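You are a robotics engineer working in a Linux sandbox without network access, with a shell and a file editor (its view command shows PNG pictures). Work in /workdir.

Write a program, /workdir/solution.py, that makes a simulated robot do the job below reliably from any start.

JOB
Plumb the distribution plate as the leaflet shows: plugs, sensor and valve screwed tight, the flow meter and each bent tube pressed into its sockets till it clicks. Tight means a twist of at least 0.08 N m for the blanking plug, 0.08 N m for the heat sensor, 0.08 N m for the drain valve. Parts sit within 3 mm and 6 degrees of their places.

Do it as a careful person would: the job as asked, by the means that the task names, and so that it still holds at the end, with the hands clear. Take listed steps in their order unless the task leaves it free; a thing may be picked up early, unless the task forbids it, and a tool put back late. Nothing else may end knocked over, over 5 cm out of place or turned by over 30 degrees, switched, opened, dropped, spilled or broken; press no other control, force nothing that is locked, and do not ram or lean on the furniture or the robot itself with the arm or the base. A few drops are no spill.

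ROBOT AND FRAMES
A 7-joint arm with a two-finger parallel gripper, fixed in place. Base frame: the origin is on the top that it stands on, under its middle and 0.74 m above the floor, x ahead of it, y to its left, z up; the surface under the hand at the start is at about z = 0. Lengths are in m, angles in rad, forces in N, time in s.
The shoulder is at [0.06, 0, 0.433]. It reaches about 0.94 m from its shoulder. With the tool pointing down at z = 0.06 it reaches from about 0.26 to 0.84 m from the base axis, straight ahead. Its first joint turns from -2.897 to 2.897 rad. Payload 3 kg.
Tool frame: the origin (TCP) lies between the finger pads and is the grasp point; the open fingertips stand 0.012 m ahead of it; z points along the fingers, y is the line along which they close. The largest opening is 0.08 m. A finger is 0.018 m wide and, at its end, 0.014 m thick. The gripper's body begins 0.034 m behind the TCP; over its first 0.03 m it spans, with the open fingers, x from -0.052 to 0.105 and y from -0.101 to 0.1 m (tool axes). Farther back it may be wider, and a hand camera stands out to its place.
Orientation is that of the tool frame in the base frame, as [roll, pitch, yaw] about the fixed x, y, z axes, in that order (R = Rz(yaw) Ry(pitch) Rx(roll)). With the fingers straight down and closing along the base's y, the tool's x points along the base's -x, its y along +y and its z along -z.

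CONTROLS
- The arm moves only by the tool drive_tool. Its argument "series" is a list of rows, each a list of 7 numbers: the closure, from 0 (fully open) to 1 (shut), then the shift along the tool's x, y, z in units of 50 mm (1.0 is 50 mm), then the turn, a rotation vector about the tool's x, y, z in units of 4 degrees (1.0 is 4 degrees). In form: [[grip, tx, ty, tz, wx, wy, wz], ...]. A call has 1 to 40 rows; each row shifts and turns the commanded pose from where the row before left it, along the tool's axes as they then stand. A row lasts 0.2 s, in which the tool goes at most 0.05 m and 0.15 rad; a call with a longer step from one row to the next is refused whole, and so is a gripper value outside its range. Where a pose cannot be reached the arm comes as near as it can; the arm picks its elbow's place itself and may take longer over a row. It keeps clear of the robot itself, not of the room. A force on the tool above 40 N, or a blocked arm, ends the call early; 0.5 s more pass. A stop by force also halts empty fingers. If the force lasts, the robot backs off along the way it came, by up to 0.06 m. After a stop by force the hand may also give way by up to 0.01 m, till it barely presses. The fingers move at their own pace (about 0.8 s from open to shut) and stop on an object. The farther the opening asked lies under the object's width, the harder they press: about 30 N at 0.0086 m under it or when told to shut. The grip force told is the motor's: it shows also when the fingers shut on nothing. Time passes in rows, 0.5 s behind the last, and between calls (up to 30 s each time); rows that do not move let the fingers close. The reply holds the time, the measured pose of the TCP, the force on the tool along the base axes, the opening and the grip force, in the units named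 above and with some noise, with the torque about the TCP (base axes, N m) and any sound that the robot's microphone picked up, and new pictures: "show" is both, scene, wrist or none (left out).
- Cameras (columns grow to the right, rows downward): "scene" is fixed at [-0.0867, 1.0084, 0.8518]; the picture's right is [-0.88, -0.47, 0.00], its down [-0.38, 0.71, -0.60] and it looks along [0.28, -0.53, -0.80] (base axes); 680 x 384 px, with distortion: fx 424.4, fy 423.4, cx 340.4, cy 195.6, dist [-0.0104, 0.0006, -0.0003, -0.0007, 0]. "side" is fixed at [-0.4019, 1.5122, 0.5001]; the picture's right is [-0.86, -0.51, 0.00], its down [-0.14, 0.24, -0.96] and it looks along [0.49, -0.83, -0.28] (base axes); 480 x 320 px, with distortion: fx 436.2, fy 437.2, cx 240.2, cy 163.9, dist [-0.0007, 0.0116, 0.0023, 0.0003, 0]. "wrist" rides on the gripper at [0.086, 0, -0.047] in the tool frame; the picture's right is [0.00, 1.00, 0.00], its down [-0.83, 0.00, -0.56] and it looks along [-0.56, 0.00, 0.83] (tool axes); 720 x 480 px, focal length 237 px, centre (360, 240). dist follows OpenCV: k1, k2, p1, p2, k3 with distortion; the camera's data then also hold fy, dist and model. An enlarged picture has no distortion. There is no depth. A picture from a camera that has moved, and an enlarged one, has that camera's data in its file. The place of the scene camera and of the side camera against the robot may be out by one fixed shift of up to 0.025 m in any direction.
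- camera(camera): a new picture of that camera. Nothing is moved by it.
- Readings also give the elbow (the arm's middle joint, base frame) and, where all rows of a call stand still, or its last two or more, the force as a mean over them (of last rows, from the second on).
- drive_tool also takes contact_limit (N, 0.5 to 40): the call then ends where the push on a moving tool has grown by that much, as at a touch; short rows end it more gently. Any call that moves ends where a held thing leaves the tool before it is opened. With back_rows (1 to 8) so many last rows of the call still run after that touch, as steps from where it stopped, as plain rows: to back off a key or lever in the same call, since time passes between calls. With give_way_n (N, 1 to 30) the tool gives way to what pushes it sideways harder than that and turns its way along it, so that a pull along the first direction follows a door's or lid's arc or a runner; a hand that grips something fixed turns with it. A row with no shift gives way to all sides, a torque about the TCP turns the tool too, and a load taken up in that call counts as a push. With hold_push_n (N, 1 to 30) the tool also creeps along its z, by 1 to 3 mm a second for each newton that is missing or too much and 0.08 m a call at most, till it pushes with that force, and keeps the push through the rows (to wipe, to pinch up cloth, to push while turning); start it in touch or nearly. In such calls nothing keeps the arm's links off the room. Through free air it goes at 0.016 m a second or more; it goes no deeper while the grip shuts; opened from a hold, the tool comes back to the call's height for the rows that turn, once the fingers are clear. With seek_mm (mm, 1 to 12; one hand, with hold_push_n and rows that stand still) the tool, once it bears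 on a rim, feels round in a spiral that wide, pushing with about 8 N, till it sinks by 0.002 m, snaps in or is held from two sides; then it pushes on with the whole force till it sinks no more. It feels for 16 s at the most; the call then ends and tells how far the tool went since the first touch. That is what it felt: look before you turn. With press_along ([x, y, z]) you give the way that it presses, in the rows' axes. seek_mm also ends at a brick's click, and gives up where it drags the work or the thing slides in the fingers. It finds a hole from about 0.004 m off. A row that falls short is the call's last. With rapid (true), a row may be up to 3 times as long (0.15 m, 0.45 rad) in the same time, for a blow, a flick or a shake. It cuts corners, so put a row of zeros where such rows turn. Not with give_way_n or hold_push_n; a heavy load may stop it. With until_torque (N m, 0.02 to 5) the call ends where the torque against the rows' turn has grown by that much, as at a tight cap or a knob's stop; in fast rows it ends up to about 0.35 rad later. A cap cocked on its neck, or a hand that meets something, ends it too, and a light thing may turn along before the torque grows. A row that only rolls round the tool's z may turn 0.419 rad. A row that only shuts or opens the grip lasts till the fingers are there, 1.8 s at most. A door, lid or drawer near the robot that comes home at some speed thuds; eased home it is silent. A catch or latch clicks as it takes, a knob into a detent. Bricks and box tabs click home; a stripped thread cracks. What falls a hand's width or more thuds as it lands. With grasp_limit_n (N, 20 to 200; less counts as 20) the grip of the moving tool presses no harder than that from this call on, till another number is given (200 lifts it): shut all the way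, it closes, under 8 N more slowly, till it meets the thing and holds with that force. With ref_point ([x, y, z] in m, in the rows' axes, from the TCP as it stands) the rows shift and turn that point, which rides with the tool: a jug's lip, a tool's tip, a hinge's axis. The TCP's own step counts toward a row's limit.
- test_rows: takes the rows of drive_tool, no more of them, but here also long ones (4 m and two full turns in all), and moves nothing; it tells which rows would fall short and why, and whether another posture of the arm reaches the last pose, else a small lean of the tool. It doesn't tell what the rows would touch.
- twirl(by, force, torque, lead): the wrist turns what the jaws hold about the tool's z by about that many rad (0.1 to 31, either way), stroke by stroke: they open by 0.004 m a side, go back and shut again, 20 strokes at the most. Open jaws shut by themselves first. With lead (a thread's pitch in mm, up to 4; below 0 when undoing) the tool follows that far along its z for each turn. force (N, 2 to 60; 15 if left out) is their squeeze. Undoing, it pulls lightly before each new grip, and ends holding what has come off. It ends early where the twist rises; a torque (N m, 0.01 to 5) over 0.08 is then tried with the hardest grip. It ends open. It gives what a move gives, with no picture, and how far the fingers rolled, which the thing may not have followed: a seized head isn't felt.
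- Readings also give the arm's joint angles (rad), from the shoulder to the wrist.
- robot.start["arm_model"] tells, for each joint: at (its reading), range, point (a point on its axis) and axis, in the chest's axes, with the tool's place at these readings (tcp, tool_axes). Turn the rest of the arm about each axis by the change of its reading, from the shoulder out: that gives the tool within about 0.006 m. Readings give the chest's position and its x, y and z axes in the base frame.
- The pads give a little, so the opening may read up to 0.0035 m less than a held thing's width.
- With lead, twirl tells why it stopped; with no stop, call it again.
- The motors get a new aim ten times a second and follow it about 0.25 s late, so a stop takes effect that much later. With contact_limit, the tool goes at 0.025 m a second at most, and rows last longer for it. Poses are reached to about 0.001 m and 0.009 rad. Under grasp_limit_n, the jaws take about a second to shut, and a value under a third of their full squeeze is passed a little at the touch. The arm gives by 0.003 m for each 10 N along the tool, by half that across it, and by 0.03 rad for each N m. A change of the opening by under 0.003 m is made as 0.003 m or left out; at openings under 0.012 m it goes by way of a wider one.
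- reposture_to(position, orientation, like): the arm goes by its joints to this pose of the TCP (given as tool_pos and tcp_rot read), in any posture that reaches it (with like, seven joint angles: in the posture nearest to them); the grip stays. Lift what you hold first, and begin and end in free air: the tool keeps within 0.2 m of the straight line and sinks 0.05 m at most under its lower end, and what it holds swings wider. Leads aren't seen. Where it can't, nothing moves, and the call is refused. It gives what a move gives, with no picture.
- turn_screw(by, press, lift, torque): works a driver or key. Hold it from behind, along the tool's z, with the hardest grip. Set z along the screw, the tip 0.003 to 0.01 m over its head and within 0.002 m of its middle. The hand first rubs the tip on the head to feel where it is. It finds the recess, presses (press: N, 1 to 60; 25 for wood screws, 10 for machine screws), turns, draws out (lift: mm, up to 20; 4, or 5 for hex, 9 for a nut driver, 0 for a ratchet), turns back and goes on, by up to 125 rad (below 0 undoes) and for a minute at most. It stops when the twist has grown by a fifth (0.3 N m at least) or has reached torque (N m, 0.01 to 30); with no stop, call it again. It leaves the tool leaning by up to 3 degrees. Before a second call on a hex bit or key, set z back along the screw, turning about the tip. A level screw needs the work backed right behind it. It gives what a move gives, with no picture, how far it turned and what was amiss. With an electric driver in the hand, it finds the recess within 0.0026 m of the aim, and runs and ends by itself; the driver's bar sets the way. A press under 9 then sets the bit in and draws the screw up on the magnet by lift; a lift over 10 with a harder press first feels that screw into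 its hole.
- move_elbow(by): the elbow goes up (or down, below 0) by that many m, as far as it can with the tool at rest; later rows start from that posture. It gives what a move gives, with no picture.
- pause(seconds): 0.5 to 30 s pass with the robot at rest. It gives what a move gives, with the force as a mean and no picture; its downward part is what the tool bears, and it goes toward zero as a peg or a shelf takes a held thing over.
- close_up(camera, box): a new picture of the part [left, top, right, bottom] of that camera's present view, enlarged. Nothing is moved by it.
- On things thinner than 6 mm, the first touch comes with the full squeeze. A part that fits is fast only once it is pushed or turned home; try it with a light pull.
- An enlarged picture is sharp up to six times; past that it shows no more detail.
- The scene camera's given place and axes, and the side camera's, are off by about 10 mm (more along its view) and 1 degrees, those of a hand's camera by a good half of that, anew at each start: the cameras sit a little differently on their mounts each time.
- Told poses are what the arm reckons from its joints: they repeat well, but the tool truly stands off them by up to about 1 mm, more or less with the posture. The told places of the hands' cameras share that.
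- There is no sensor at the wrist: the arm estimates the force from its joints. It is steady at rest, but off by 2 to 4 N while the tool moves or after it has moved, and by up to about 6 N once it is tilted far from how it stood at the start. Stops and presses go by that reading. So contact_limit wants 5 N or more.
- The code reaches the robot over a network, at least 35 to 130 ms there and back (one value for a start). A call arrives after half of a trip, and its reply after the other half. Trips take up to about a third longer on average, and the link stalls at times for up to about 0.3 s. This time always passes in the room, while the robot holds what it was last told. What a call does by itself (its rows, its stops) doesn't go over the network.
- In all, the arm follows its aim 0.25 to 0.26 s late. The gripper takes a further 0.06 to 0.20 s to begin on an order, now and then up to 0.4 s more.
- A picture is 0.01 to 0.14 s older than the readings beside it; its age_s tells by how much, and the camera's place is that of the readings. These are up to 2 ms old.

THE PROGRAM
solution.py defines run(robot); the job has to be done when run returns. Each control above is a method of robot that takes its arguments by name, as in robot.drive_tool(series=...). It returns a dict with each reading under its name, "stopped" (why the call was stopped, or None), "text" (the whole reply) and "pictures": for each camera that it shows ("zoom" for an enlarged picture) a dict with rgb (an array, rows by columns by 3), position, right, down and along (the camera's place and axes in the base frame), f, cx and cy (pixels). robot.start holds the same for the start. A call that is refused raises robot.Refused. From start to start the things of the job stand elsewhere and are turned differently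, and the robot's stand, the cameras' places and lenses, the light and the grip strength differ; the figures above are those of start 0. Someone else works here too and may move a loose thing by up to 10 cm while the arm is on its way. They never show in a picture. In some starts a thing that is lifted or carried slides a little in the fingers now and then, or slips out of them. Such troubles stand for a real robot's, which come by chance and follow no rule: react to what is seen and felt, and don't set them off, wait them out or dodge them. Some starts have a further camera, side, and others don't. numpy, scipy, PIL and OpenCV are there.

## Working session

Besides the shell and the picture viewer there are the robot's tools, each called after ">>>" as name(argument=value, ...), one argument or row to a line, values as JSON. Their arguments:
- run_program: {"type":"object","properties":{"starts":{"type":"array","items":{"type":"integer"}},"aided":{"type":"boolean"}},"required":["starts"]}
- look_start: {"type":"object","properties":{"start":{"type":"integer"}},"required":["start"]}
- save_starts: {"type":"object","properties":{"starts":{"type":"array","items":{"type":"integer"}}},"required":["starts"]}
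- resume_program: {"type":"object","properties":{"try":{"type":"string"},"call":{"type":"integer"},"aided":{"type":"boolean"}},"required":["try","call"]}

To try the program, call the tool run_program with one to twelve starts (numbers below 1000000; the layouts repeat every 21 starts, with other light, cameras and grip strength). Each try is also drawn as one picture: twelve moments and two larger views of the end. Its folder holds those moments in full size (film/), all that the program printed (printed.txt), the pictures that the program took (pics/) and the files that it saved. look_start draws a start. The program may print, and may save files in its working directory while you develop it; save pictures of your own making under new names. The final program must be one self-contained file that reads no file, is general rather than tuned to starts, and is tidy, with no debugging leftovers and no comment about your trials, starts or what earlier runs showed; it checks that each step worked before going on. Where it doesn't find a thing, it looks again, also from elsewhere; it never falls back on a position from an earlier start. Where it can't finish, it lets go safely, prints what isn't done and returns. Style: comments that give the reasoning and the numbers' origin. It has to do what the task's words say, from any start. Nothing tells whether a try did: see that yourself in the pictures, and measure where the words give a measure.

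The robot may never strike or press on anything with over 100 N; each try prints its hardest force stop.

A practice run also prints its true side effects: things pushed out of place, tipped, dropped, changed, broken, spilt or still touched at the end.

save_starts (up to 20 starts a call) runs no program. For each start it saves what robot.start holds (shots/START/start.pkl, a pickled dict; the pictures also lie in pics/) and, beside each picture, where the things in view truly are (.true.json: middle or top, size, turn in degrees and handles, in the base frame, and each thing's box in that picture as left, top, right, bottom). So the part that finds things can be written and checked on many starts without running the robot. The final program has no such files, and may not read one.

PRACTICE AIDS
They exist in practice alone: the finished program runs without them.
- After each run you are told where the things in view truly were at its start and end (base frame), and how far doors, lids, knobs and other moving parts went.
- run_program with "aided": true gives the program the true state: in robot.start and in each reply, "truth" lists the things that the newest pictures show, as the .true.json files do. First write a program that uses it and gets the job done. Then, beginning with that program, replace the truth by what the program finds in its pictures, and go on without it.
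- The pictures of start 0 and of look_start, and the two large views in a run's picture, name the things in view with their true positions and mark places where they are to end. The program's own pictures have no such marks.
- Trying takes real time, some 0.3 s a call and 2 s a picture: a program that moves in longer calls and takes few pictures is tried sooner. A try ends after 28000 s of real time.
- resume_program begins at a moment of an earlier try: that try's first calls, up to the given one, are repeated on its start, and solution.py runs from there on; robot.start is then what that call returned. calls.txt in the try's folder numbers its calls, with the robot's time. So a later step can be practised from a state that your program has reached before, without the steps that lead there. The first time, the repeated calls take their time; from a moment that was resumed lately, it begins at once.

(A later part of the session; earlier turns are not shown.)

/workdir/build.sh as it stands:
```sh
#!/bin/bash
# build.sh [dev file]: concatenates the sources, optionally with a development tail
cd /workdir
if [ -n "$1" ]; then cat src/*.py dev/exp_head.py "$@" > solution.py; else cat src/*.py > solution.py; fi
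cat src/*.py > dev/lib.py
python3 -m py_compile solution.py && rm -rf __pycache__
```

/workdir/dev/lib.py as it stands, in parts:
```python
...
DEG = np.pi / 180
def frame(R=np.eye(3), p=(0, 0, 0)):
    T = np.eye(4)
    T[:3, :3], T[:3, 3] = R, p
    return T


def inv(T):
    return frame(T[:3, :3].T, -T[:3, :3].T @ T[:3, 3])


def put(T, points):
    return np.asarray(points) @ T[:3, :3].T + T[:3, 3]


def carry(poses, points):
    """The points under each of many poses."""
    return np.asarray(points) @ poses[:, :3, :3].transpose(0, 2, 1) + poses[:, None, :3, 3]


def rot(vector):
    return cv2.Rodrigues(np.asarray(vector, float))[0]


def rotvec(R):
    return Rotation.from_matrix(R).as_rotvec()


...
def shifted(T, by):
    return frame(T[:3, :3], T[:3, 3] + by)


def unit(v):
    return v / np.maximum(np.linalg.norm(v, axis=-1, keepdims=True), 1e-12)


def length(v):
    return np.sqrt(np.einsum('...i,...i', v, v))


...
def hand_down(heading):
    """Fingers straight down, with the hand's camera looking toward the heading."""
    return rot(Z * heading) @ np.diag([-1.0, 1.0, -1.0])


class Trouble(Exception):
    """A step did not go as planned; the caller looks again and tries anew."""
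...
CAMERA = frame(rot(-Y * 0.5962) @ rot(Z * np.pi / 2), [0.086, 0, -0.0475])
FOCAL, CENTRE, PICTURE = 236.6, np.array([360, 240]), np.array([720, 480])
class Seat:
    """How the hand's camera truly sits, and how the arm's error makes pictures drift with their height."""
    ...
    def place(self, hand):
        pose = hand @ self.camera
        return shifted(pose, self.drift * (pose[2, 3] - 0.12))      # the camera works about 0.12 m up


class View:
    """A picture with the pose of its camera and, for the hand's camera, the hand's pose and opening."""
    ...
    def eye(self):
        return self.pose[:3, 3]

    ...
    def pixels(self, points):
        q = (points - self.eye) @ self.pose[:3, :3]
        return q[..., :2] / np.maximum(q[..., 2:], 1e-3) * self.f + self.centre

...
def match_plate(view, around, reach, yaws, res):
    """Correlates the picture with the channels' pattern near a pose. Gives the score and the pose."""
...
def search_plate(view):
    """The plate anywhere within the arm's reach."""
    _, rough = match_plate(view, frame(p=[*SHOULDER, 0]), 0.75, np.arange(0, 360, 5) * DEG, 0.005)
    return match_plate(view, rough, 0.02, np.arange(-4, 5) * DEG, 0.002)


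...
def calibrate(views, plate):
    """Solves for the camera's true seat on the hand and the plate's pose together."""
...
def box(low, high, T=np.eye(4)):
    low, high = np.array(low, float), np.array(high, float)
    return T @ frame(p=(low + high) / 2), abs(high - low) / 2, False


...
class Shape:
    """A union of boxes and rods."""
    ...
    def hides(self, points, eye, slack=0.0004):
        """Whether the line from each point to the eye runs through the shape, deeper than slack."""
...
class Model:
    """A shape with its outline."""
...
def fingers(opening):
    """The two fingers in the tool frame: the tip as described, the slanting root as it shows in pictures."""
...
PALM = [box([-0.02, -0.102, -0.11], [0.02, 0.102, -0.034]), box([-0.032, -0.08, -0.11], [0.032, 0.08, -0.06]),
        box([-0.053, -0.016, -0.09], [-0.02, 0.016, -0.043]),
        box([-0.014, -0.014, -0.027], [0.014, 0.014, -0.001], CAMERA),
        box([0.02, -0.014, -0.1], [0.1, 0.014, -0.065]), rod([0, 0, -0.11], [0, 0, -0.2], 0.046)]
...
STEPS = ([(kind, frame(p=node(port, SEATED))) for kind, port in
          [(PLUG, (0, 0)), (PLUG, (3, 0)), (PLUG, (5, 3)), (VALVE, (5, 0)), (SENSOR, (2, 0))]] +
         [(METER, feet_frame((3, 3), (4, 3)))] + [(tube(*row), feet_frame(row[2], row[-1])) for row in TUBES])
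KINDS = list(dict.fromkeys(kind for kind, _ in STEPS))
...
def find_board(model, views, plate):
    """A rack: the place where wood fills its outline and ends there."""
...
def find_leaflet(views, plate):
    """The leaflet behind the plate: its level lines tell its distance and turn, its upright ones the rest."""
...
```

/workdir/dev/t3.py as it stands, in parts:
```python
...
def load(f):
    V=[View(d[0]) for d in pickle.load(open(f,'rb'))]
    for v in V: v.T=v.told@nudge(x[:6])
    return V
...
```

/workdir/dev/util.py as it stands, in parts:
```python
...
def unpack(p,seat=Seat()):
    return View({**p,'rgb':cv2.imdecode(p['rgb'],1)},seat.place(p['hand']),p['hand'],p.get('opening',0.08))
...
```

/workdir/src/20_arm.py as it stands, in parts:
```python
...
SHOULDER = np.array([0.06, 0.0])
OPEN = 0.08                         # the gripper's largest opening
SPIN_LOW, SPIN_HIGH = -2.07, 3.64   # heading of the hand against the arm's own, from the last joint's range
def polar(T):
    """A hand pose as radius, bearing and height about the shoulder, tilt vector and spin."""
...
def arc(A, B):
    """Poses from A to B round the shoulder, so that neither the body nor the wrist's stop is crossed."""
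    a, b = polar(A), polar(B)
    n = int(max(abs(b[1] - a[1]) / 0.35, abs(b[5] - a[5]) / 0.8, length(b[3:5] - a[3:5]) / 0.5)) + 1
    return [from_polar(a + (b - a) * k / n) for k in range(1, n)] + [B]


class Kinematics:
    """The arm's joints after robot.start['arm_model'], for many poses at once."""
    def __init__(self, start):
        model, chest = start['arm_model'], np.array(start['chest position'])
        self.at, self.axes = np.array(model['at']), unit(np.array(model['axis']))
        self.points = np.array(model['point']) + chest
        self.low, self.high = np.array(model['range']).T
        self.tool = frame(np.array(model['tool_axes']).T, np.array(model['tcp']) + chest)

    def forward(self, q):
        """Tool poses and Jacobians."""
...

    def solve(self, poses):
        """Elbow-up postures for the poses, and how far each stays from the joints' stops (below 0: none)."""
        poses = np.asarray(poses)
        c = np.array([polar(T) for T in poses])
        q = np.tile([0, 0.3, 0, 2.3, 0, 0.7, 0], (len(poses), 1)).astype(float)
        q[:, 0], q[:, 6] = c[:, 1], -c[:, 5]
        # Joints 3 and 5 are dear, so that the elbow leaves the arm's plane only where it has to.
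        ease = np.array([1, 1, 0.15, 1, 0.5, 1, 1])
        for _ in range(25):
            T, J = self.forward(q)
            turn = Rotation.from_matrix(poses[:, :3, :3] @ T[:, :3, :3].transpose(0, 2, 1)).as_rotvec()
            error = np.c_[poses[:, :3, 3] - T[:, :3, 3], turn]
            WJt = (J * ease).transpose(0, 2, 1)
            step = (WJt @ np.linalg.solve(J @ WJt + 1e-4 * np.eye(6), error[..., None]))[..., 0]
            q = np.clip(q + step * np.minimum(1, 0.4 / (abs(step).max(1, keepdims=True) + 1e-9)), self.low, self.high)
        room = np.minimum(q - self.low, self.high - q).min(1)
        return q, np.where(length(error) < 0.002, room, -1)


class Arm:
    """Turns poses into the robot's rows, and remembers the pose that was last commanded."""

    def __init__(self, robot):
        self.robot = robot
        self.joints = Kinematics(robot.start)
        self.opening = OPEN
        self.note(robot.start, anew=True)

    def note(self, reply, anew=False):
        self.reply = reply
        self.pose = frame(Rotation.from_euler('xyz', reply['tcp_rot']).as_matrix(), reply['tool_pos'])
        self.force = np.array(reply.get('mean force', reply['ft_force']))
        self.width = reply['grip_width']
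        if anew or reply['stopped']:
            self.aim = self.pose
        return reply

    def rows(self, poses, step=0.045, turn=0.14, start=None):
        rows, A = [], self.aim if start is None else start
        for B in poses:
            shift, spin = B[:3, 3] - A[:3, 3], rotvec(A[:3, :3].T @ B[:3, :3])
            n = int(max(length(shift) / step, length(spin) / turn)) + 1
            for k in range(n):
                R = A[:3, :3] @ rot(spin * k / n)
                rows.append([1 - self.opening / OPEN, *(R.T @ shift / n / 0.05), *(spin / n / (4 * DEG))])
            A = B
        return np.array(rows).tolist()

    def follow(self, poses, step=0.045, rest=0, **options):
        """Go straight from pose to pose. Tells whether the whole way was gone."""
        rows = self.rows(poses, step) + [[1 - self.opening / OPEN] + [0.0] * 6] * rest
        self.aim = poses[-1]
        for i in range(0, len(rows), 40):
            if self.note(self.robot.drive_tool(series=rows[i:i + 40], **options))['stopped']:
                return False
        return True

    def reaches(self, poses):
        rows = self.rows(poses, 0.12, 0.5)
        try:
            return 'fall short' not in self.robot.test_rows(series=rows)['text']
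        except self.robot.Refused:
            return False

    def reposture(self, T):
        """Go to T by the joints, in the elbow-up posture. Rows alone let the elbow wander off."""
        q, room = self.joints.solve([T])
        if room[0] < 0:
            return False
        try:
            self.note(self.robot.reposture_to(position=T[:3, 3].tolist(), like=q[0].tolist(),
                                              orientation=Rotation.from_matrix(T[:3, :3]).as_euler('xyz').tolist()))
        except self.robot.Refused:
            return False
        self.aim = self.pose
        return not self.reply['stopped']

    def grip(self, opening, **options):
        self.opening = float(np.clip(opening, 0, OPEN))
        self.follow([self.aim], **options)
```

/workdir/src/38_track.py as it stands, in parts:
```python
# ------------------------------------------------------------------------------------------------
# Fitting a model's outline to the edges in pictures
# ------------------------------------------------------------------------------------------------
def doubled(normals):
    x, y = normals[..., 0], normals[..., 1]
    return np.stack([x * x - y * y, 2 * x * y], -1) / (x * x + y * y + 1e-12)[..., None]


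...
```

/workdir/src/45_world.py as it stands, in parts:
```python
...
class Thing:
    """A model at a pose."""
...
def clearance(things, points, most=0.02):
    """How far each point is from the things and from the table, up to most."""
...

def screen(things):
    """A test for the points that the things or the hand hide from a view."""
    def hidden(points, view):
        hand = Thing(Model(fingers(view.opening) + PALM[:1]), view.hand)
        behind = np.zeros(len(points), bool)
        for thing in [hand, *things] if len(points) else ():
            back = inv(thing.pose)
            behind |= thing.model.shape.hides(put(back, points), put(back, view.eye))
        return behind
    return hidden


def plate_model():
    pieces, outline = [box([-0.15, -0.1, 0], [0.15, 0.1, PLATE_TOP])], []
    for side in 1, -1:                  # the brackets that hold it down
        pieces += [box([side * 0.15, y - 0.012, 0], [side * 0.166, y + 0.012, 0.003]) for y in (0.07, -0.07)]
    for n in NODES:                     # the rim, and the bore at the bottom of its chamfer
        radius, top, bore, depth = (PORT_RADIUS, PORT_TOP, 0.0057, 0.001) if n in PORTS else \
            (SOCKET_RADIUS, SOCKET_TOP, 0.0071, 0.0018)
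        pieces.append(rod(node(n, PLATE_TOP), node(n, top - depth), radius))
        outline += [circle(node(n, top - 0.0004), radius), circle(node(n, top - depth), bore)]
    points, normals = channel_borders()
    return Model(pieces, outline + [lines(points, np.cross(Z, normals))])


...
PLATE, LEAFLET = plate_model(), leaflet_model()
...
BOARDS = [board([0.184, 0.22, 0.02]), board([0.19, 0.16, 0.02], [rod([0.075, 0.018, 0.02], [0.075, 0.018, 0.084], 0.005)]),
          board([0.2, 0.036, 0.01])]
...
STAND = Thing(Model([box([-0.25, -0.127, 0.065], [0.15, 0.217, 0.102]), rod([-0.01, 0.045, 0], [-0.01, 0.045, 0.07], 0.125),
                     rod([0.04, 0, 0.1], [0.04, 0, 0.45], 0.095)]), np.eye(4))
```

View /workdir/start0/pics/000_scene.png

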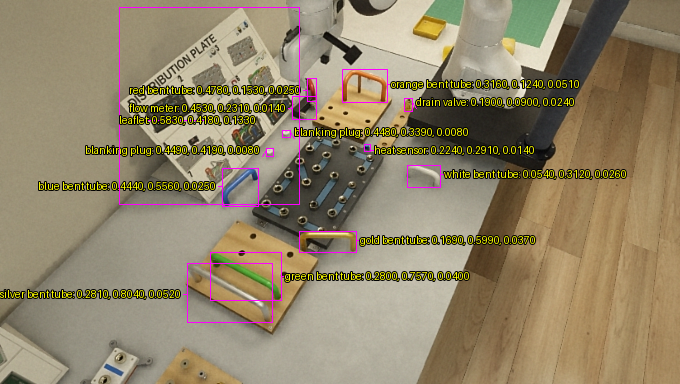

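```bash
cd /workdir; ls shots | head -50; ls runs; ls dev; ls shots/0 shots/0/pics; python3 -c "
import json
d=json.load(open('shots/0/pics/'+[f for f in __import__('os').listdir('shots/0/pics') if 'scene' in f and 'true' in f][0]))
for t in (d if isinstance(d,list) else d.get('things',d)): print(t)
" | cut -c1-420
```

```text
0
1
10
11
12
13
14
15
16
17
18
19
2
20
21
22
23
24
25
26
27
28
29
3
30
31
32
33
34
35
36
37
38
39
4
5
6
7
8
9
002_start1
004_start0
005_start0
006_start0
007_start0
008_start0
009_start0
010_start0
011_start0
011_start11
011_start5
012_start10
012_start12
012_start15
012_start5
012_start6
012_start8
013_start1
014_start1
015_start1
c1.py
cache0.pkl
cache10.pkl
cache11.pkl
cache12.pkl
cache15.pkl
cache5.pkl
cache6.pkl
cache8.pkl
common.py
e1.py
e2.py
e3.py
e4.py
e5.py
exp_head.py
f0.py
f1.py
f2.py
g1.py
g2.py
g3.py
g4.py
g5.py
g6.py
g7.py
k1.py
k2.py
l1.py
lib.py
o1
o2
old.pkl
p1.py
t1.py
t2.py
t3.py
t4.py
t5.py
t6.py
util.py
v1.py
v2.py
v3.py
x0.pkl
shots/0:
pics
start.pkl

shots/0/pics:
000_scene.json
000_scene.png
000_scene.true.json
000_side.json
000_side.png
000_side.true.json
000_wrist.json
000_wrist.png
000_wrist.true.json
{'name': 'blanking plug', 'centre': [0.449, 0.419, 0.008], 'size': [0.019, 0.019, 0.016], 'yaw': -161.0, 'tilt': 0, 'foot_top_z': [0.0, 0.016], 'box': [266, 148, 273, 156]}
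{'name': 'blanking plug', 'centre': [0.448, 0.339, 0.008], 'size': [0.019, 0.019, 0.016], 'yaw': -145.0, 'tilt': 0, 'foot_top_z': [0.0, 0.016], 'box': [282, 130, 290, 137]}
{'name': 'blanking plug', 'centre': [0.352, 0.007, 0.008], 'size': [0.019, 0.019, 0.016], 'yaw': 16.0, 'tilt': 0, 'foot_top_z': [0.0, 0.016]}
{'name': 'heat sensor', 'centre': [0.224, 0.291, 0.014], 'size': [0.018, 0.018, 0.029], 'yaw': 17.0, 'tilt': 0, 'foot_top_z': [0.0, 0.029], 'box': [364, 144, 370, 151]}
{'name': 'drain valve', 'centre': [0.19, 0.09, 0.024], 'size': [0.021, 0.021, 0.038], 'yaw': 90.0, 'tilt': 0, 'foot_top_z': [0.005, 0.043], 'box': [404, 98, 412, 111]}
{'name': 'flow meter', 'centre': [0.453, 0.231, 0.014], 'size': [0.072, 0.028, 0.042], 'yaw': 86.0, 'tilt': 90, 'foot_top_z': [0.0, 0.028], 'box': [292, 96, 316, 119]}
{'name': 'red bent tube', 'centre': [0.478, 0.153, 0.025], 'size': [0.068, 0.014, 0.049], 'yaw': -45.0, 'tilt': 0, 'foot_top_z': [0.0, 0.049], 'box': [307, 78, 316, 101]}
{'name': 'white bent tube', 'centre': [0.054, 0.312, 0.026], 'size': [0.068, 0.068, 0.052], 'yaw': 137.0, 'tilt': 0, 'foot_top_z': [0.0, 0.052], 'box': [407, 165, 440, 187]}
{'name': 'blue bent tube', 'centre': [0.444, 0.556, 0.025], 'size': [0.014, 0.118, 0.049], 'yaw': -9.0, 'tilt': 0, 'foot_top_z': [0.0, 0.049], 'box': [222, 168, 258, 206]}
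{'name': 'gold bent tube', 'centre': [0.169, 0.599, 0.037], 'size': [0.121, 0.069, 0.073], 'yaw': 1.0, 'tilt': 0, 'foot_top_z': [0.0, 0.073], 'box': [299, 231, 356, 252]}
{'name': 'green bent tube', 'centre': [0.28, 0.757, 0.04], 'size': [0.171, 0.069, 0.073], 'yaw': -18.0, 'tilt': 0, 'foot_top_z': [0.004, 0.077], 'box': [210, 252, 281, 300]}
{'name': 'orange bent tube', 'centre': [0.316, 0.124, 0.051], 'size': [0.07, 0.12, 0.093], 'yaw': -90.0, 'tilt': 0, 'foot_top_z': [0.004, 0.097], 'box': [342, 69, 387, 102]}
{'name': 'silver bent tube', 'centre': [0.281, 0.804, 0.052], 'size': [0.17, 0.119, 0.096], 'yaw': 34.0, 'tilt': 0, 'foot_top_z': [0.004, 0.1], 'box': [187, 263, 272, 322]}
{'name': 'leaflet', 'centre': [0.583, 0.418, 0.133], 'size': [0.42, 0.193, 0.265], 'yaw': -90.0, 'tilt': 0, 'foot_top_z': [0.0, 0.265], 'box': [119, 7, 299, 204]}
```

```bash
cd /workdir; df -h . | tail -1; du -sh runs dev shots; cd dev; python3 -c "
from util import *
D=pickle.load(open('old.pkl','rb'))
d=D[5]
for p in d['pics'][:2]: v=unpack(p);print(v.size,v.f,v.centre)
print(len(d['close']))
for t,p in d['close'][:12]: v=unpack(p);print(t['name'],v.size,v.f,v.eye)
"; cat ../runs/015_start1/calls.txt | head -40 | cut -c1-200; ls ../runs/015_start1 ../runs/015_start1/pics | head -30; cat e5.py
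```

```text
/dev/vda        252G  2.1G   80G   3% /
459M	runs
135M	dev
131M	shots
[720 480] 354.9 [359.5 359.5]
[720 480] 354.9 [359.5 359.5]
20
silver bent tube [720 480] 551.3 [ 0.72 -0.25  0.3 ]
flow meter [720 480] 1092.0 [ 0.47 -0.36  0.27]
heat sensor [720 480] 1419.5 [ 0.54 -0.13  0.26]
orange bent tube [720 480] 737.4 [ 0.3  -0.34  0.28]
blanking plug [720 480] 1419.5 [ 0.47 -0.19  0.25]
blanking plug [720 480] 1419.5 [ 0.39 -0.25  0.25]
red bent tube [720 480] 1158.8 [ 0.19 -0.4   0.27]
white bent tube [720 480] 1158.8 [ 0.24 -0.38  0.27]
drain valve [720 480] 1419.5 [ 0.14 -0.41  0.26]
blanking plug [720 480] 1419.5 [ 0.08 -0.4   0.25]
silver bent tube [720 480] 551.3 [ 0.77 -0.36  0.3 ]
flow meter [720 480] 1113.4 [ 0.47 -0.48  0.27]
1 1.0 s drive_tool
2 1.8 s drive_tool
3 4.2 s reposture_to
4 6.0 s drive_tool
5 7.7 s drive_tool
6 9.4 s drive_tool
7 11.1 s drive_tool
8 12.7 s drive_tool
9 12.7 s close_up
10 15.1 s reposture_to
11 16.6 s drive_tool
12 18.7 s drive_tool
13 18.8 s close_up
14 18.9 s camera
15 20.0 s drive_tool
16 21.1 s drive_tool
17 22.3 s drive_tool
18 23.4 s drive_tool
19 24.6 s drive_tool
20 25.7 s drive_tool
21 26.8 s drive_tool
22 28.2 s drive_tool
23 29.3 s drive_tool
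24 30.6 s drive_tool
25 31.8 s drive_tool
26 32.9 s drive_tool
27 34.1 s drive_tool
28 35.2 s drive_tool
29 35.2 s close_up
30 35.3 s camera
31 36.4 s drive_tool
32 37.6 s drive_tool
33 39.1 s drive_tool
34 39.2 s close_up
35 39.2 s camera
36 40.4 s drive_tool
37 41.4 s drive_tool
38 42.3 s drive_tool
39 44.9 s reposture_to
40 46.7 s drive_tool
../runs/015_start1:
calls.txt
data.pkl
film
film.png
pics
printed.txt
solution.py

../runs/015_start1/pics:
000_scene.json
000_scene.png
000_side.json
000_side.png
000_wrist.json
000_wrist.png
011_zoom.json
011_zoom.png
016_zoom.json
016_zoom.png
017_wrist.json
017_wrist.png
035_zoom.json
035_zoom.png
036_wrist.json
036_wrist.png
041_zoom.json
041_zoom.png
042_wrist.json
042_wrist.png
def run(robot):
    a=Arm(robot)
    def inhand(name,box=[360-180,160,360+180,400]):
        out.append((name,pack(snap(robot,a,box),a)))
    def tr(name):
        r=robot.camera(camera='wrist')
        print('   truth',[(t['centre'],t['yaw'],t['tilt'],t['foot_top_z']) for t in r['truth'] if t['name']==name])
    def across(p,ang,spin=0):
        # tool x along ang
        b=np.arctan2(p[1],p[0]-.06)+spin
        return frame(hand_down(b+wrap(2*(ang-b))/2),p)
    def mid(A,B,z): return put(plate,(node(A,z)+node(B,z))/2)
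    def ang(A,B): d=put(plate,node(A))-put(plate,node(B)); return np.arctan2(d[1],d[0])
    for name,xy,yaw,z0,gz,A,B,op in (('flow meter',(.439,.130),166*DEG,0.001,.040,(3,3),(4,3),.05),('red bent tube',(.31,.25),0,.004,.042,(0,3),(1,3),.035),('green bent tube',(.2805,.757),0,.004,.064,(0,1),(3,2),.035),('silver bent tube',(.281,.804),0,.004,.086,(2,3),(5,1),.035)):
        a.grip(op)
        G=across([*xy,z0+gz],yaw)
        a.follow([shifted(a.aim,Z*max(0,0.25-a.aim[2,3]))])
        a.reposture(shifted(G,Z*0.17))
        a.follow([shifted(G,Z*0.03)],rest=2)
        a.follow([G],step=0.01,rest=2); say(a,'down')
        a.grip(0); say(a,'shut')
        a.follow([shifted(G,Z*0.03)],step=0.01,rest=2); say(a,'out')
        a.follow([shifted(G,Z*0.15)],rest=2); say(a,'up'); inhand('up')
        P=across(mid(A,B,SOCKET_TOP)+Z*(gz+0.004),ang(A,B))
        a.reposture(shifted(P,Z*0.1))
        a.follow([shifted(P,Z*0.02)],step=0.02);a.follow([P],step=0.005,rest=3); say(a,'over'); print(err6(a,P)); inhand('over');tr(name)
        for k in range(18):
            a.follow([shifted(P,-Z*0.002*(k+1))],rest=2); print('  ',k,a.pose[:3,3]*1e3,a.force,a.reply['stopped'],[l for l in a.reply['text'].split('\n') if 'click' in l or 'sound' in l or 'heard' in l])
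            if a.force[2]>28 or a.reply['stopped']: break
        print(a.reply.keys())
        inhand('touch'); tr(name)
        a.follow([shifted(a.pose,Z*0.002)],rest=2); say(a,'pull')
        a.follow([shifted(a.aim,Z*0.002)],rest=2); say(a,'pull')
        a.grip(op); inhand('open');tr(name)
        a.follow([shifted(a.aim,Z*0.1)])
    pickle.dump(dict(out=out,mount=mount,plate=plate),open('data.pkl','wb'))
```

```bash
cd /workdir; python3 - <<'EOF'
import re
s=open('src/20_arm.py').read()
i=s.index('class Arm:')
s=s[:i]+'''class Arm:
    """Turns poses into the robot's rows. Each move starts from the measured pose, so errors do not add up."""

    def __init__(self, robot):
        self.robot = robot
        self.joints = Kinematics(robot.start)
        self.opening = OPEN
        self.note(robot.start)

    def note(self, reply):
        self.reply = reply
        self.pose = frame(Rotation.from_euler('xyz', reply['tcp_rot']).as_matrix(), reply['tool_pos'])
        self.force, self.width = np.array(reply['ft_force']), reply['grip_width']
        self.posture = np.array(reply['joint angles'])
        return reply

    def rows(self, poses, step=0.045, turn=0.14):
        rows, A = [], self.pose
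        for B in poses:
            shift, spin = B[:3, 3] - A[:3, 3], rotvec(A[:3, :3].T @ B[:3, :3])
            n = int(max(length(shift) / step, length(spin) / turn)) + 1
            for k in range(n):
                R = A[:3, :3] @ rot(spin * k / n)
                rows.append([1 - self.opening / OPEN, *(R.T @ shift / n / 0.05), *(spin / n / (4 * DEG))])
            A = B
        return np.array(rows).tolist()

    def follow(self, poses, step=0.045, rest=1, **options):
        """Goes straight from pose to pose. Tells whether the whole way was gone."""
        rows = self.rows(poses, step) + [[1 - self.opening / OPEN] + [0.0] * 6] * rest
        for i in range(0, len(rows), 40):
            if self.note(self.robot.drive_tool(series=rows[i:i + 40], **options))['stopped']:
                return False
        return True

    def reaches(self, poses):
        try:
            return 'fall short' not in self.robot.test_rows(series=self.rows(poses, 0.12, 0.5))['text']
        except self.robot.Refused:
            return False

    def reposture(self, T, posture):
        """Goes to T by the joints. Tells whether it got there."""
        angles = Rotation.from_matrix(T[:3, :3]).as_euler('xyz')
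        try:
            self.note(self.robot.reposture_to(position=T[:3, 3].tolist(), orientation=angles.tolist(),
                                              like=posture.tolist()))
        except self.robot.Refused:
            return False
        return not self.reply['stopped']

    def grip(self, opening):
        self.opening = float(np.clip(opening, 0, OPEN))
        self.follow([self.pose], rest=0)
'''
s=s.replace('''    def solve(self, poses):
        """Elbow-up postures for the poses, and how far each stays from the joints' stops (below 0: none)."""
        poses = np.asarray(poses)
        c = np.array([polar(T) for T in poses])
        q = np.tile([0, 0.3, 0, 2.3, 0, 0.7, 0], (len(poses), 1)).astype(float)
        q[:, 0], q[:, 6] = c[:, 1], -c[:, 5]
''','''    def solve(self, poses, like=None):
        """Postures for the poses (elbow up, or like the given one), and their room to the joints' stops.

        The room is below 0 where no posture was found.
        """
        poses = np.asarray(poses)
        q = np.tile([0, 0.3, 0, 2.3, 0, 0.7, 0] if like is None else like, (len(poses), 1)).astype(float)
        if like is None:
            c = np.array([polar(T) for T in poses])
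            q[:, 0], q[:, 6] = c[:, 1], -c[:, 5]
''')
open('src/20_arm.py','w').write(s)
s=open('src/38_track.py').read()
s=s.replace('''    return (field * doubled(normal)[:, None]).sum(2), weight,\\
        np.c_[across, np.cross(points, across), across @ T[:3, :3].T @ view.pose[:3, :2]]''','''    slopes = np.c_[across, np.cross(points, across), across @ T[:3, :3].T @ view.pose[:3, :2]]
    return (field * doubled(normal)[:, None]).sum(2), weight, slopes''')
open('src/38_track.py','w').write(s)
EOF
cat > src/55_motion.py <<'EOF'

# ------------------------------------------------------------------------------------------------
# Moving through free air
# ------------------------------------------------------------------------------------------------

NO_LOAD = np.zeros((0, 3))
FINGER_SKIN = Shape(fingers(0.01)).skin(0.005)
PALM_SKIN = np.concatenate([skin[(skin[:, 2] > -0.065) == front] for front in (True, False)
                            for skin in [Shape(PALM).skin(0.01 if front else 0.02)]])


def finger_skin(opening):
    """Points on the fingers at an opening, or at each of many."""
    return FINGER_SKIN + np.multiply.outer(np.asarray(opening) / 2 - 0.005, np.sign(FINGER_SKIN[:, 1:2]) * Y)


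def least_gap(things, hands, points, most=0.03):
    """For each hand pose, how near the points that ride on the hand come to anything."""
    hands = np.asarray(hands)
    return clearance(things, points @ hands[:, :3, :3].transpose(0, 2, 1) + hands[:, None, :3, 3], most).min(1)


def between(poses, gap=0.02):
    """Poses along straight moves, so close that no point of the hand jumps by much more than gap."""
    dense = [poses[0]]
    for A, B in zip(poses, poses[1:]):
        shift, turn = B[:3, 3] - A[:3, 3], rotvec(B[:3, :3] @ A[:3, :3].T)
        n = int((length(shift) + 0.12 * length(turn)) / gap) + 1
        dense += [frame(rot(turn * k / n) @ A[:3, :3], A[:3, 3] + shift * k / n) for k in range(1, n + 1)]
    return dense


def raised(T, height):
    return shifted(T, Z * max(0, height - T[2, 3]))


def travel(arm, goal, things, load=NO_LOAD):
    """Takes the hand up, over and down to the goal, by the lowest way that is clear.

    load holds the points of what is carried. A carried part stays low, so that it would not fall far;
    the empty hand stays above the tallest part, since parts may have been moved since they were seen.
    """
    points = np.r_[PALM_SKIN, finger_skin(arm.width), load]
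    hanging = max(-(points @ T[2, :3]).min() for T in (arm.pose, goal))
    lowest = hanging + (0.05 if len(load) else 0.12)
    for height in np.arange(max(lowest, min(arm.pose[2, 3], goal[2, 3])), 0.5, 0.02):
        here, there = raised(arm.pose, height), raised(goal, height)
        (final, low), room = arm.joints.solve([there, goal])
        (now,), _ = arm.joints.solve([here], arm.posture)
        if room.min() < 0:
            continue
        # Rows are the more exact way, but they let the elbow wander; a move by the joints puts it back.
        swept = arm.joints.forward(np.linspace(now, final, int(abs(final - now).sum() / 0.06) + 2))[0]
        by_joints = least_gap(things, swept, points).min() >= 0.025
        if by_joints and not len(load) and go_by_joints(arm, here, there, final, goal):
            return
        path = [here, *arc(here, there)]
        if least_gap(things, between(path), points).min() >= 0.015 and arm.reaches(path + [goal]):
            return go(arm, path + [goal])
        if by_joints and len(load) and go_by_joints(arm, here, there, final, goal):
            return
    raise Trouble('no clear way to a pose')


def go(arm, poses, step=0.045):
    """A move that nothing is expected to stop."""
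    if not arm.follow(poses, step):
        raise Trouble(f"the arm was stopped: {arm.reply['stopped']}")


def go_by_joints(arm, here, there, posture, goal):
    if here[2, 3] > arm.pose[2, 3] + 0.002:
        go(arm, [here])
    if not arm.reposture(there, posture):
        return False
    if there[2, 3] > goal[2, 3] + 0.002:
        go(arm, [goal])
    return True
EOF
cat > src/60_sight.py <<'EOF'

# ------------------------------------------------------------------------------------------------
# Looking round
# ------------------------------------------------------------------------------------------------

# The survey: a spot in the plate's frame, the hand's spin, and the camera's distance. Each part of
# the table round the plate shows from three or more sides; the near views look into the gaps
# between the plate and the racks.
SURVEY = [(0, 0, 0, 0.34), (0, 0.02, -1.3, 0.34), (-0.16, 0.03, -1.3, 0.22), (-0.22, 0.05, -1.3, 0.34),
          (-0.25, -0.03, 0, 0.34), (-0.2, -0.08, 1.5, 0.34), (-0.16, -0.04, 1.8, 0.22), (0.02, 0.02, 1.5, 0.34),
          (0, -0.05, 2.9, 0.34), (0.12, -0.13, 2.6, 0.34), (0.25, -0.03, 3.1, 0.34), (0.4, 0.02, 2.7, 0.34),
          (0.33, 0.1, 1.3, 0.34), (0.16, 0.14, 0, 0.34), (0.17, 0.03, -0.6, 0.22), (0.36, 0.12, -1.3, 0.34)]
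REGION = (-0.42, 0.54), (-0.36, 0.32)       # where parts may lie, in the plate's frame
# Till the table has been seen: anything up to 0.11 m high, and a leaflet of any width close behind the plate.
UNSEEN = Model([box([-1, -1, 0], [1, 1, 0.11]), box([-1, 0, -0.16], [1, 0.302, 0], frame(rot(X * 62 * DEG), Y * 0.17))])


def viewpoint(target, distance, spin, slant, ahead):
    """The hand's pose that shows the target under a slant from the vertical, and at an angle ahead of the fingers."""
    x, y = target[:2] - SHOULDER
    facing = rot(Z * (np.arctan2(y, x) + spin))
    R = facing @ rot(-Y * (slant - ahead)) @ hand_down(0)
    return frame(R, target - facing @ [np.sin(slant), 0, -np.cos(slant)] * distance - R @ CAMERA[:3, 3])


class Cell:
    """The robot with what it knows of its table."""

    def __init__(self, robot):
        self.robot, self.arm = robot, Arm(robot)
        self.seat, self.plate = Seat(), None
        self.fixtures, self.loose, self.fitted = [], [], []

    def things(self, *but):
        return [thing for thing in self.fixtures + self.fitted + self.loose if thing not in but]

    def snap(self, points, margin=8):
        """An enlarged picture from the hand's camera that holds the points."""
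        whole = View({'rgb': np.zeros((*PICTURE[::-1], 0)), 'f': FOCAL, 'cx': CENTRE[0], 'cy': CENTRE[1]},
                     self.seat.place(self.arm.pose))
        uv = np.clip(whole.pixels(np.asarray(points)), 0, PICTURE)
        half = PICTURE / 2 * np.clip(((np.ptp(uv, axis=0) + 2 * margin) / PICTURE).max(), 1 / 6, 1)
        middle = np.clip((uv.min(0) + uv.max(0)) / 2, half, PICTURE - half)
        return self.snap_box(np.r_[middle - half, middle + half])

    def snap_box(self, corners):
        picture = self.robot.close_up(camera='wrist', box=np.round(corners).astype(int).tolist())['pictures']['zoom']
        return View(picture, self.seat.place(self.arm.pose), self.arm.pose, self.arm.width)

    def vantages(self, target, distance):
        """Clear poses within reach that show the target, with their spins and slants."""
        rows = np.array([(spin, slant * DEG, ahead * DEG) for spin in np.arange(SPIN_LOW + 0.25, SPIN_HIGH - 0.2, 0.3)
                         for slant, ahead in ((8, 12), (20, 20), (32, 32), (40, 22), (50, 22))])
        hands = np.array([viewpoint(target, distance, *row) for row in rows])
        points = np.r_[PALM_SKIN, finger_skin(self.arm.width)]
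        good = (self.arm.joints.solve(hands)[1] > 0.1) & (least_gap(self.things(), hands, points) > 0.015)
        return hands[good], rows[good, 0], rows[good, 1]

    def tour(self, stops):
        """Pictures of the table from the stops, which are given as in SURVEY."""
        views = []
        for x, y, spin, distance in stops:
            hands, spins, slants = self.vantages(put(self.plate, [x, y, 0]), distance)
            if len(hands):
                travel(self.arm, hands[np.argmin(abs(spins - spin) + 1.5 * abs(slants - 20 * DEG))], self.things())
                views.append(self.snap_box([120, 0, 600, 320]))     # the part of the picture above the fingers
        return views

    def find_plate(self):
        """The plate's rough place from the fixed camera, bettered with the hand's."""
        picture = self.robot.camera(camera='scene')['pictures']['scene']
        pose = frame(np.c_[picture['right'], picture['down'], picture['along']], picture['position'])
        _, self.plate = search_plate(View(picture, pose))
        self.fixtures = [STAND, Thing(UNSEEN, self.plate)]
        for view in self.tour([(0, -0.02, 0, 0.4)]):
            score, self.plate = match_plate(view, self.plate, 0.1, np.arange(-6, 7) * DEG, 0.003)
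            if score > 0.35:
                return
        raise Trouble('the plate was not found')

    def survey(self):
        """Calibrates the hand's camera on the plate, and finds the racks and the leaflet. Gives the views."""
        self.find_plate()
        self.fixtures = [STAND, Thing(UNSEEN, self.plate)]
        views = self.tour(SURVEY)
        self.seat, self.plate = calibrate(views, self.plate)
        self.fixtures = [STAND, Thing(PLATE, self.plate), find_leaflet(views, self.plate),
                         *[find_board(model, views, self.plate) for model in BOARDS]]
        return views

    def look_round(self, part, count=3):
        """Close pictures of a part and what is near it, from sides that differ and are not hidden."""
        kind, target = part.model, put(part.pose, part.model.middle)
        size = length(kind.shape.high - kind.middle)
        hands, spins, _ = self.vantages(target, 0.2 + size / 2)
        if not len(hands):
            raise Trouble(f'the {kind.name} cannot be looked at')
        eyes = carry(hands, CAMERA[None, :3, 3])[:, 0]
        points, others = put(part.pose, kind.skin[::len(kind.skin) // 30]), self.things(part)
        merit = np.array([1 - hides(others, points, eye).mean() for eye in eyes]) - 0.03 * abs(spins - polar(self.arm.pose)[5])
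        sights, chosen = unit(target - eyes), []
        for _ in range(count):
            parted = np.min([np.minimum(length(sights - sights[i]), 0.7) for i in chosen] or [0], 0)
            chosen.append(np.argmax(merit + 1.5 * parted))
        chosen.sort(key=lambda i: spins[i] * np.sign(spins[chosen].mean() - polar(self.arm.pose)[5]))
        views = []
        for i in chosen:
            travel(self.arm, hands[i], self.things())
            views.append(self.snap(target + np.r_[np.eye(3)[:2], -np.eye(3)[:2]] * (size + 0.06)))
        return views
EOF
python3 - <<'EOF'
s=open('/workdir/src/45_world.py').read()
old=s[s.index('def screen(things):'):s.index('def plate_model')]
new='''def hides(things, points, eye):
    """Which points the things hide from the eye."""
    behind = np.zeros(len(points), bool)
    for thing in things if len(points) else ():
        back = inv(thing.pose)
        behind |= thing.model.shape.hides(put(back, points), put(back, eye))
    return behind


def screen(things):
    """A test for the points that the things or the hand hide from a view."""
    return lambda points, view: hides([Thing(Model(fingers(view.opening) + PALM[:1]), view.hand), *things], points, view.eye)


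'''
open('/workdir/src/45_world.py','w').write(s.replace(old,new))
EOF
cat > dev/d1.py <<'EOF'
def pack(v):
    return dict(rgb=cv2.imencode('.png',v.rgb)[1],f=v.f,cx=v.centre[0]+.5,cy=v.centre[1]+.5,hand=v.hand,opening=v.opening)
class Spy:
    def __init__(s,r): s.r=r;s.truth={};s.Refused=r.Refused;s.start=r.start;s.see(r.start)
    def see(s,r):
        for t in r.get('truth',[]) or []:
            s.truth[(t['name'],)+tuple(np.round(t['centre'][:2],2)) if t['name']=='blanking plug' else t['name']]=t
    def __getattr__(s,n):
        def f(**k):
            r=getattr(s.r,n)(**k);s.see(r);return r
        return f
def run(robot):
    t0=time.time();robot=Spy(robot);c=Cell(robot)
    V=c.survey();print('survey',len(V),time.time()-t0,c.arm.reply['t'])
    out=dict(pics=[pack(v) for v in V],seat=(c.seat.camera,c.seat.drift),plate=c.plate,fix=[f.pose for f in c.fixtures],close=[],start={k:v for k,v in robot.start.items() if k!='pictures'})
    truth=[t for t in robot.truth.values() if any(k.name==t['name'].replace('bent ','') for k in KINDS)]
    for t in truth:
        k=[k for k in KINDS if k.name==t['name'].replace('bent ','')][0];H=[T for kk,T in STEPS if kk is k][0]
        T=frame(rot(Z*t['yaw']*DEG)@H[:3,:3]);T[:3,3]=t['centre']-T[:3,:3]@k.middle
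        c.loose.append(Thing(k,T))
    out['truth']=truth
    for t,p in zip(truth,c.loose):
        try: out['close'].append((t,[pack(v) for v in c.look_round(p)]))
        except Trouble as e: print(t['name'],e)
    out['after']=list(robot.truth.values())
    print(len(truth),time.time()-t0,c.arm.reply['t'])
    pickle.dump(out,open('data.pkl','wb'))
EOF
./build.sh dev/d1.py
```

```text
(no output)
```

>>> run_program(
  starts=[0,6],
  aided=true,
)

```text
start 0: the program ran to its end; ended at 170 s after 119 calls; force stops 0; side effects: none; picture: runs/016_start0/film.png
truly, at the start (base frame, m): blanking plug middle [0.449, 0.419, 0.008], turned -161.0 degrees; blanking plug middle [0.448, 0.339, 0.008], turned -145.0 degrees; blanking plug middle [0.352, 0.007, 0.008], turned 16.0 degrees; heat sensor middle [0.224, 0.291, 0.014], turned 17.0 degrees; drain valve middle [0.19, 0.09, 0.024], turned 90.0 degrees; flow meter middle [0.453, 0.231, 0.014], turned 86.0 degrees; red bent tube middle [0.478, 0.153, 0.025], turned -45.0 degrees; white bent tube middle [0.054, 0.312, 0.026], turned 137.0 degrees; blue bent tube middle [0.444, 0.556, 0.025], turned -9.0 degrees; gold bent tube middle [0.169, 0.599, 0.037], turned 1.0 degrees; green bent tube middle [0.28, 0.757, 0.04], turned -18.0 degrees; orange bent tube middle [0.316, 0.124, 0.051], turned -90.0 degrees; silver bent tube middle [0.281, 0.804, 0.052], turned 34.0 degrees; leaflet middle [0.583, 0.418, 0.133], turned -90.0 degrees
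truly, at the end (base frame, m): blanking plug middle [0.449, 0.419, 0.008], turned -161.0 degrees; blanking plug middle [0.448, 0.339, 0.008], turned -145.0 degrees; heat sensor middle [0.224, 0.291, 0.014], turned 17.0 degrees; drain valve middle [0.19, 0.09, 0.024], turned 90.0 degrees; flow meter middle [0.453, 0.231, 0.014], turned 86.0 degrees; red bent tube middle [0.478, 0.153, 0.025], turned -45.0 degrees; white bent tube middle [0.054, 0.312, 0.026], turned 137.0 degrees; blue bent tube middle [0.444, 0.556, 0.025], turned -9.0 degrees; gold bent tube middle [0.169, 0.599, 0.037], turned 1.0 degrees; green bent tube middle [0.28, 0.757, 0.04], turned -18.0 degrees; orange bent tube middle [0.316, 0.124, 0.051], turned -90.0 degrees; silver bent tube middle [0.281, 0.804, 0.052], turned 34.0 degrees; thumb nut middle [0.28, 0.952, 0.012], turned 90.0 degrees; mounting spring middle [0.24, 0.952, 0.013], turned -90.0 degrees; block barb middle [0.195, 0.955, 0.02], turned 90.0 degrees; thumb nut middle [0.28, 0.994, 0.012], turned 90.0 degrees
survey 16 51.23139142990112 35.7
solution.py:1289: RuntimeWarning: Mean of empty slice.
  chosen.sort(key=lambda i: spins[i] * np.sign(spins[chosen].mean() - polar(self.arm.pose)[5]))
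  ret = ret.dtype.type(ret / rcount)
13 179.9715027809143 169.8

start 6: the program ran to its end; ended at 179 s after 118 calls; force stops 0; side effects: none; picture: runs/016_start6/film.png
truly, at the start (base frame, m): blanking plug middle [0.232, 0.189, 0.008], turned 73.0 degrees; blanking plug middle [0.346, 0.279, 0.009], turned 179.0 degrees; blanking plug middle [0.41, 0.463, 0.008], turned 42.0 degrees; heat sensor middle [0.465, 0.131, 0.014], turned 106.0 degrees; drain valve middle [0.503, 0.053, 0.019], turned -53.0 degrees; flow meter middle [0.419, 0.309, 0.014], turned 170.0 degrees; red bent tube middle [0.476, 0.194, 0.025], turned 4.0 degrees; white bent tube middle [0.147, 0.321, 0.026], turned 63.0 degrees; blue bent tube middle [0.12, 0.6, 0.025], turned 166.0 degrees; gold bent tube middle [0.272, 0.709, 0.041], turned -27.0 degrees; green bent tube middle [0.281, 0.757, 0.04], turned -18.0 degrees; orange bent tube middle [0.316, 0.124, 0.051], turned -90.0 degrees; silver bent tube middle [0.281, 0.804, 0.052], turned 34.0 degrees; leaflet middle [0.582, 0.509, 0.133], turned -90.0 degrees
truly, at the end (base frame, m): blanking plug middle [0.232, 0.189, 0.008], turned 73.0 degrees; blanking plug middle [0.346, 0.279, 0.009], turned 179.0 degrees; blanking plug middle [0.41, 0.463, 0.008], turned 42.0 degrees; heat sensor middle [0.465, 0.131, 0.014], turned 106.0 degrees; drain valve middle [0.503, 0.053, 0.019], turned -53.0 degrees; flow meter middle [0.419, 0.309, 0.014], turned 170.0 degrees; red bent tube middle [0.476, 0.194, 0.025], turned 4.0 degrees; white bent tube middle [0.147, 0.321, 0.026], turned 63.0 degrees; blue bent tube middle [0.12, 0.6, 0.025], turned 166.0 degrees; gold bent tube middle [0.272, 0.709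, 0.041], turned -27.0 degrees; green bent tube middle [0.281, 0.757, 0.04], turned -18.0 degrees; orange bent tube middle [0.316, 0.124, 0.051], turned -90.0 degrees; silver bent tube middle [0.281, 0.804, 0.052], turned 34.0 degrees; thumb nut middle [0.28, 0.952, 0.012], turned 90.0 degrees; mounting spring middle [0.24, 0.952, 0.013], turned -90.0 degrees; block barb middle [0.195, 0.955, 0.02], turned 90.0 degrees
survey 16 52.99413204193115 40.0
solution.py:1289: RuntimeWarning: Mean of empty slice.
  chosen.sort(key=lambda i: spins[i] * np.sign(spins[chosen].mean() - polar(self.arm.pose)[5]))
  ret = ret.dtype.type(ret / rcount)
drain valve the arm was stopped: stopped in row 14: the arm was blocked (hand on something outside); the commanded pose is now the measured one
13 185.33818364143372 178.6
```

```bash
cd /workdir; cat runs/016_start6/calls.txt | awk '{printf "%s:%s:%s ", $1,$2,$4}'; echo; cat runs/016_start6/printed.txt; ls runs/016_start6/film; cd dev; python3 -c "
from util import *
d=pickle.load(open('../runs/016_start6/data.pkl','rb'))
print(d['plate'])
for t,ps in d['close']:
    print(t['name'],t['centre'],[(polar(p['hand'])).round(2).tolist() for p in ps])
print([t['name'] for t in d['truth']])
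"
```

```text
1:0.1:camera 2:3.0:reposture_to 3:3.1:close_up 4:4.5:reposture_to 5:4.7:close_up 6:7.3:reposture_to 7:7.4:close_up 8:9.5:reposture_to 9:9.6:close_up 10:11.1:reposture_to 11:11.2:close_up 12:13.8:reposture_to 13:14.0:close_up 14:17.0:reposture_to 15:17.1:close_up 16:18.4:reposture_to 17:18.6:close_up 18:20.4:reposture_to 19:20.6:close_up 20:23.7:reposture_to 21:23.9:close_up 22:25.6:reposture_to 23:25.7:close_up 24:27.4:reposture_to 25:27.6:close_up 26:29.7:reposture_to 27:29.9:close_up 28:32.9:reposture_to 29:33.0:close_up 30:36.1:reposture_to 31:36.2:close_up 32:38.0:reposture_to 33:38.1:close_up 34:40.0:reposture_to 35:40.2:close_up 36:54.9:reposture_to 37:55.1:close_up 38:57.0:reposture_to 39:57.1:close_up 40:58.6:reposture_to 41:58.7:close_up 42:60.8:reposture_to 43:60.9:close_up 44:63.0:reposture_to 45:63.1:close_up 46:69.0:reposture_to 47:69.1:close_up 48:71.7:reposture_to 49:71.9:close_up 50:74.2:reposture_to 51:74.3:close_up 52:79.1:reposture_to 53:79.3:close_up 54:79.8:test_rows 55:82.2:drive_tool 56:82.4:close_up 57:85.5:reposture_to 58:85.7:close_up 59:88.1:reposture_to 60:88.3:close_up 61:90.7:reposture_to 62:90.8:close_up 63:93.0:reposture_to 64:93.1:close_up 65:94.9:reposture_to 66:95.1:test_rows 67:98.4:drive_tool 68:100.6:reposture_to 69:100.7:close_up 70:101.0:test_rows 71:103.8:drive_tool 72:104.0:close_up 73:104.2:test_rows 74:107.4:drive_tool 75:107.6:close_up 76:110.5:reposture_to 77:110.6:close_up 78:113.9:reposture_to 79:114.0:close_up 80:116.3:reposture_to 81:116.5:close_up 82:119.3:reposture_to 83:119.5:close_up 84:121.8:reposture_to 85:121.9:close_up 86:125.2:reposture_to 87:125.3:close_up 88:128.9:reposture_to 89:129.0:close_up 90:131.3:reposture_to 91:131.5:close_up 92:135.3:reposture_to 93:135.4:close_up 94:139.7:reposture_to 95:139.9:close_up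 96:143.2:reposture_to 97:143.3:close_up 98:146.7:reposture_to 99:146.8:close_up 100:149.2:reposture_to 101:149.3:close_up 102:151.9:reposture_to 103:152.1:close_up 104:154.7:reposture_to 105:154.8:close_up 106:155.3:test_rows 107:160.4:drive_tool 108:160.5:close_up 109:164.4:reposture_to 110:164.6:close_up 111:168.9:reposture_to 112:169.0:close_up 113:172.9:reposture_to 114:173.1:close_up 115:175.3:reposture_to 116:175.4:close_up 117:178.6:reposture_to 118:178.7:close_up 
survey 16 52.99413204193115 40.0
solution.py:1289: RuntimeWarning: Mean of empty slice.
  chosen.sort(key=lambda i: spins[i] * np.sign(spins[chosen].mean() - polar(self.arm.pose)[5]))
numpy/_core/_methods.py:144: RuntimeWarning: invalid value encountered in scalar divide
  ret = ret.dtype.type(ret / rcount)
drain valve the arm was stopped: stopped in row 14: the arm was blocked (hand on something outside); the commanded pose is now the measured one
13 185.33818364143372 178.6
00_0s.png
01_7s.png
02_26s.png
03_38s.png
04_61s.png
05_79s.png
06_91s.png
07_110s.png
08_125s.png
09_143s.png
10_169s.png
11_179s.png
[[ 0.    1.    0.    0.27]
 [-1.    0.   -0.    0.46]
 [-0.   -0.    1.    0.  ]
 [ 0.    0.    0.    1.  ]]
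blanking plug [0.232, 0.189, 0.008] [[0.29, 0.85, 0.15, -0.04, 0.31, 3.26], [0.28, 0.72, 0.15, 0.25, 0.18, 2.2], [0.29, 0.78, 0.15, 0.12, 0.29, 2.74]]
blanking plug [0.346, 0.279, 0.009] [[0.35, 0.84, 0.16, -0.03, -0.06, 2.61], [0.45, 0.71, 0.14, 0.19, 0.45, 2.74], [0.38, 0.81, 0.14, -0.0, 0.0, -0.66]]
blanking plug [0.41, 0.463, 0.008] [[0.62, 0.87, 0.16, 0.04, 0.06, -0.57], [0.52, 0.96, 0.14, -0.17, -0.46, -0.36], [0.54, 0.84, 0.14, 0.4, -0.28, 0.97]]
heat sensor [0.465, 0.131, 0.014] [[0.46, 0.4, 0.17, -0.05, 0.05, 0.78], [0.39, 0.19, 0.15, 0.41, -0.26, 1.0], [0.46, 0.2, 0.15, 0.4, 0.29, 2.2]]
flow meter [0.419, 0.309, 0.014] [[0.42, 0.73, 0.18, -0.02, -0.07, 2.96], [0.51, 0.59, 0.15, 0.4, 0.29, 2.2], [0.45, 0.63, 0.16, 0.26, -0.18, 0.96]]
red bent tube [0.476, 0.194, 0.025] [[0.49, 0.52, 0.19, -0.05, 0.05, 0.79], [0.42, 0.31, 0.17, 0.42, -0.26, 1.01], [0.5, 0.31, 0.17, 0.39, 0.29, 2.21]]
white bent tube [0.147, 0.321, 0.026] [[0.35, 1.23, 0.17, 0.0, 0.0, 2.16], [0.41, 1.33, 0.17, -0.06, 0.49, 3.26], [0.29, 1.11, 0.17, 0.43, -0.23, 1.08]]
blue bent tube [0.12, 0.6, 0.025] [[0.62, 1.55, 0.2, -0.06, 0.03, 1.1], [0.58, 1.34, 0.17, 0.47, -0.13, 1.31], [0.52, 1.48, 0.17, -0.01, -0.48, -0.03]]
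gold bent tube [0.272, 0.709, 0.041] [[0.79, 1.28, 0.22, 0.0, 0.07, -0.02], [0.66, 1.28, 0.19, -0.01, -0.49, -0.02], [0.72, 1.39, 0.19, -0.48, -0.12, -1.33]]
green bent tube [0.281, 0.757, 0.04] [[0.79, 1.28, 0.22, 0.0, 0.0, -1.22], [0.7, 1.29, 0.2, -0.01, -0.49, -0.02], [0.77, 1.23, 0.2, 0.0, 0.0, 1.23]]
orange bent tube [0.316, 0.124, 0.051] [[0.29, 0.15, 0.2, 0.48, 0.1, 1.78], [0.33, 0.53, 0.24, -0.03, 0.07, 0.5], [0.34, 0.37, 0.22, 0.12, 0.29, 2.76]]
silver bent tube [0.281, 0.804, 0.052] [[0.79, 1.33, 0.25, -0.04, -0.07, 2.65], [0.8, 1.19, 0.21, 0.47, -0.13, 1.29], [0.77, 1.3, 0.23, -0.01, -0.32, -0.02]]
['blanking plug', 'blanking plug', 'blanking plug', 'heat sensor', 'drain valve', 'flow meter', 'red bent tube', 'white bent tube', 'blue bent tube', 'gold bent tube', 'green bent tube', 'orange bent tube', 'silver bent tube']
```

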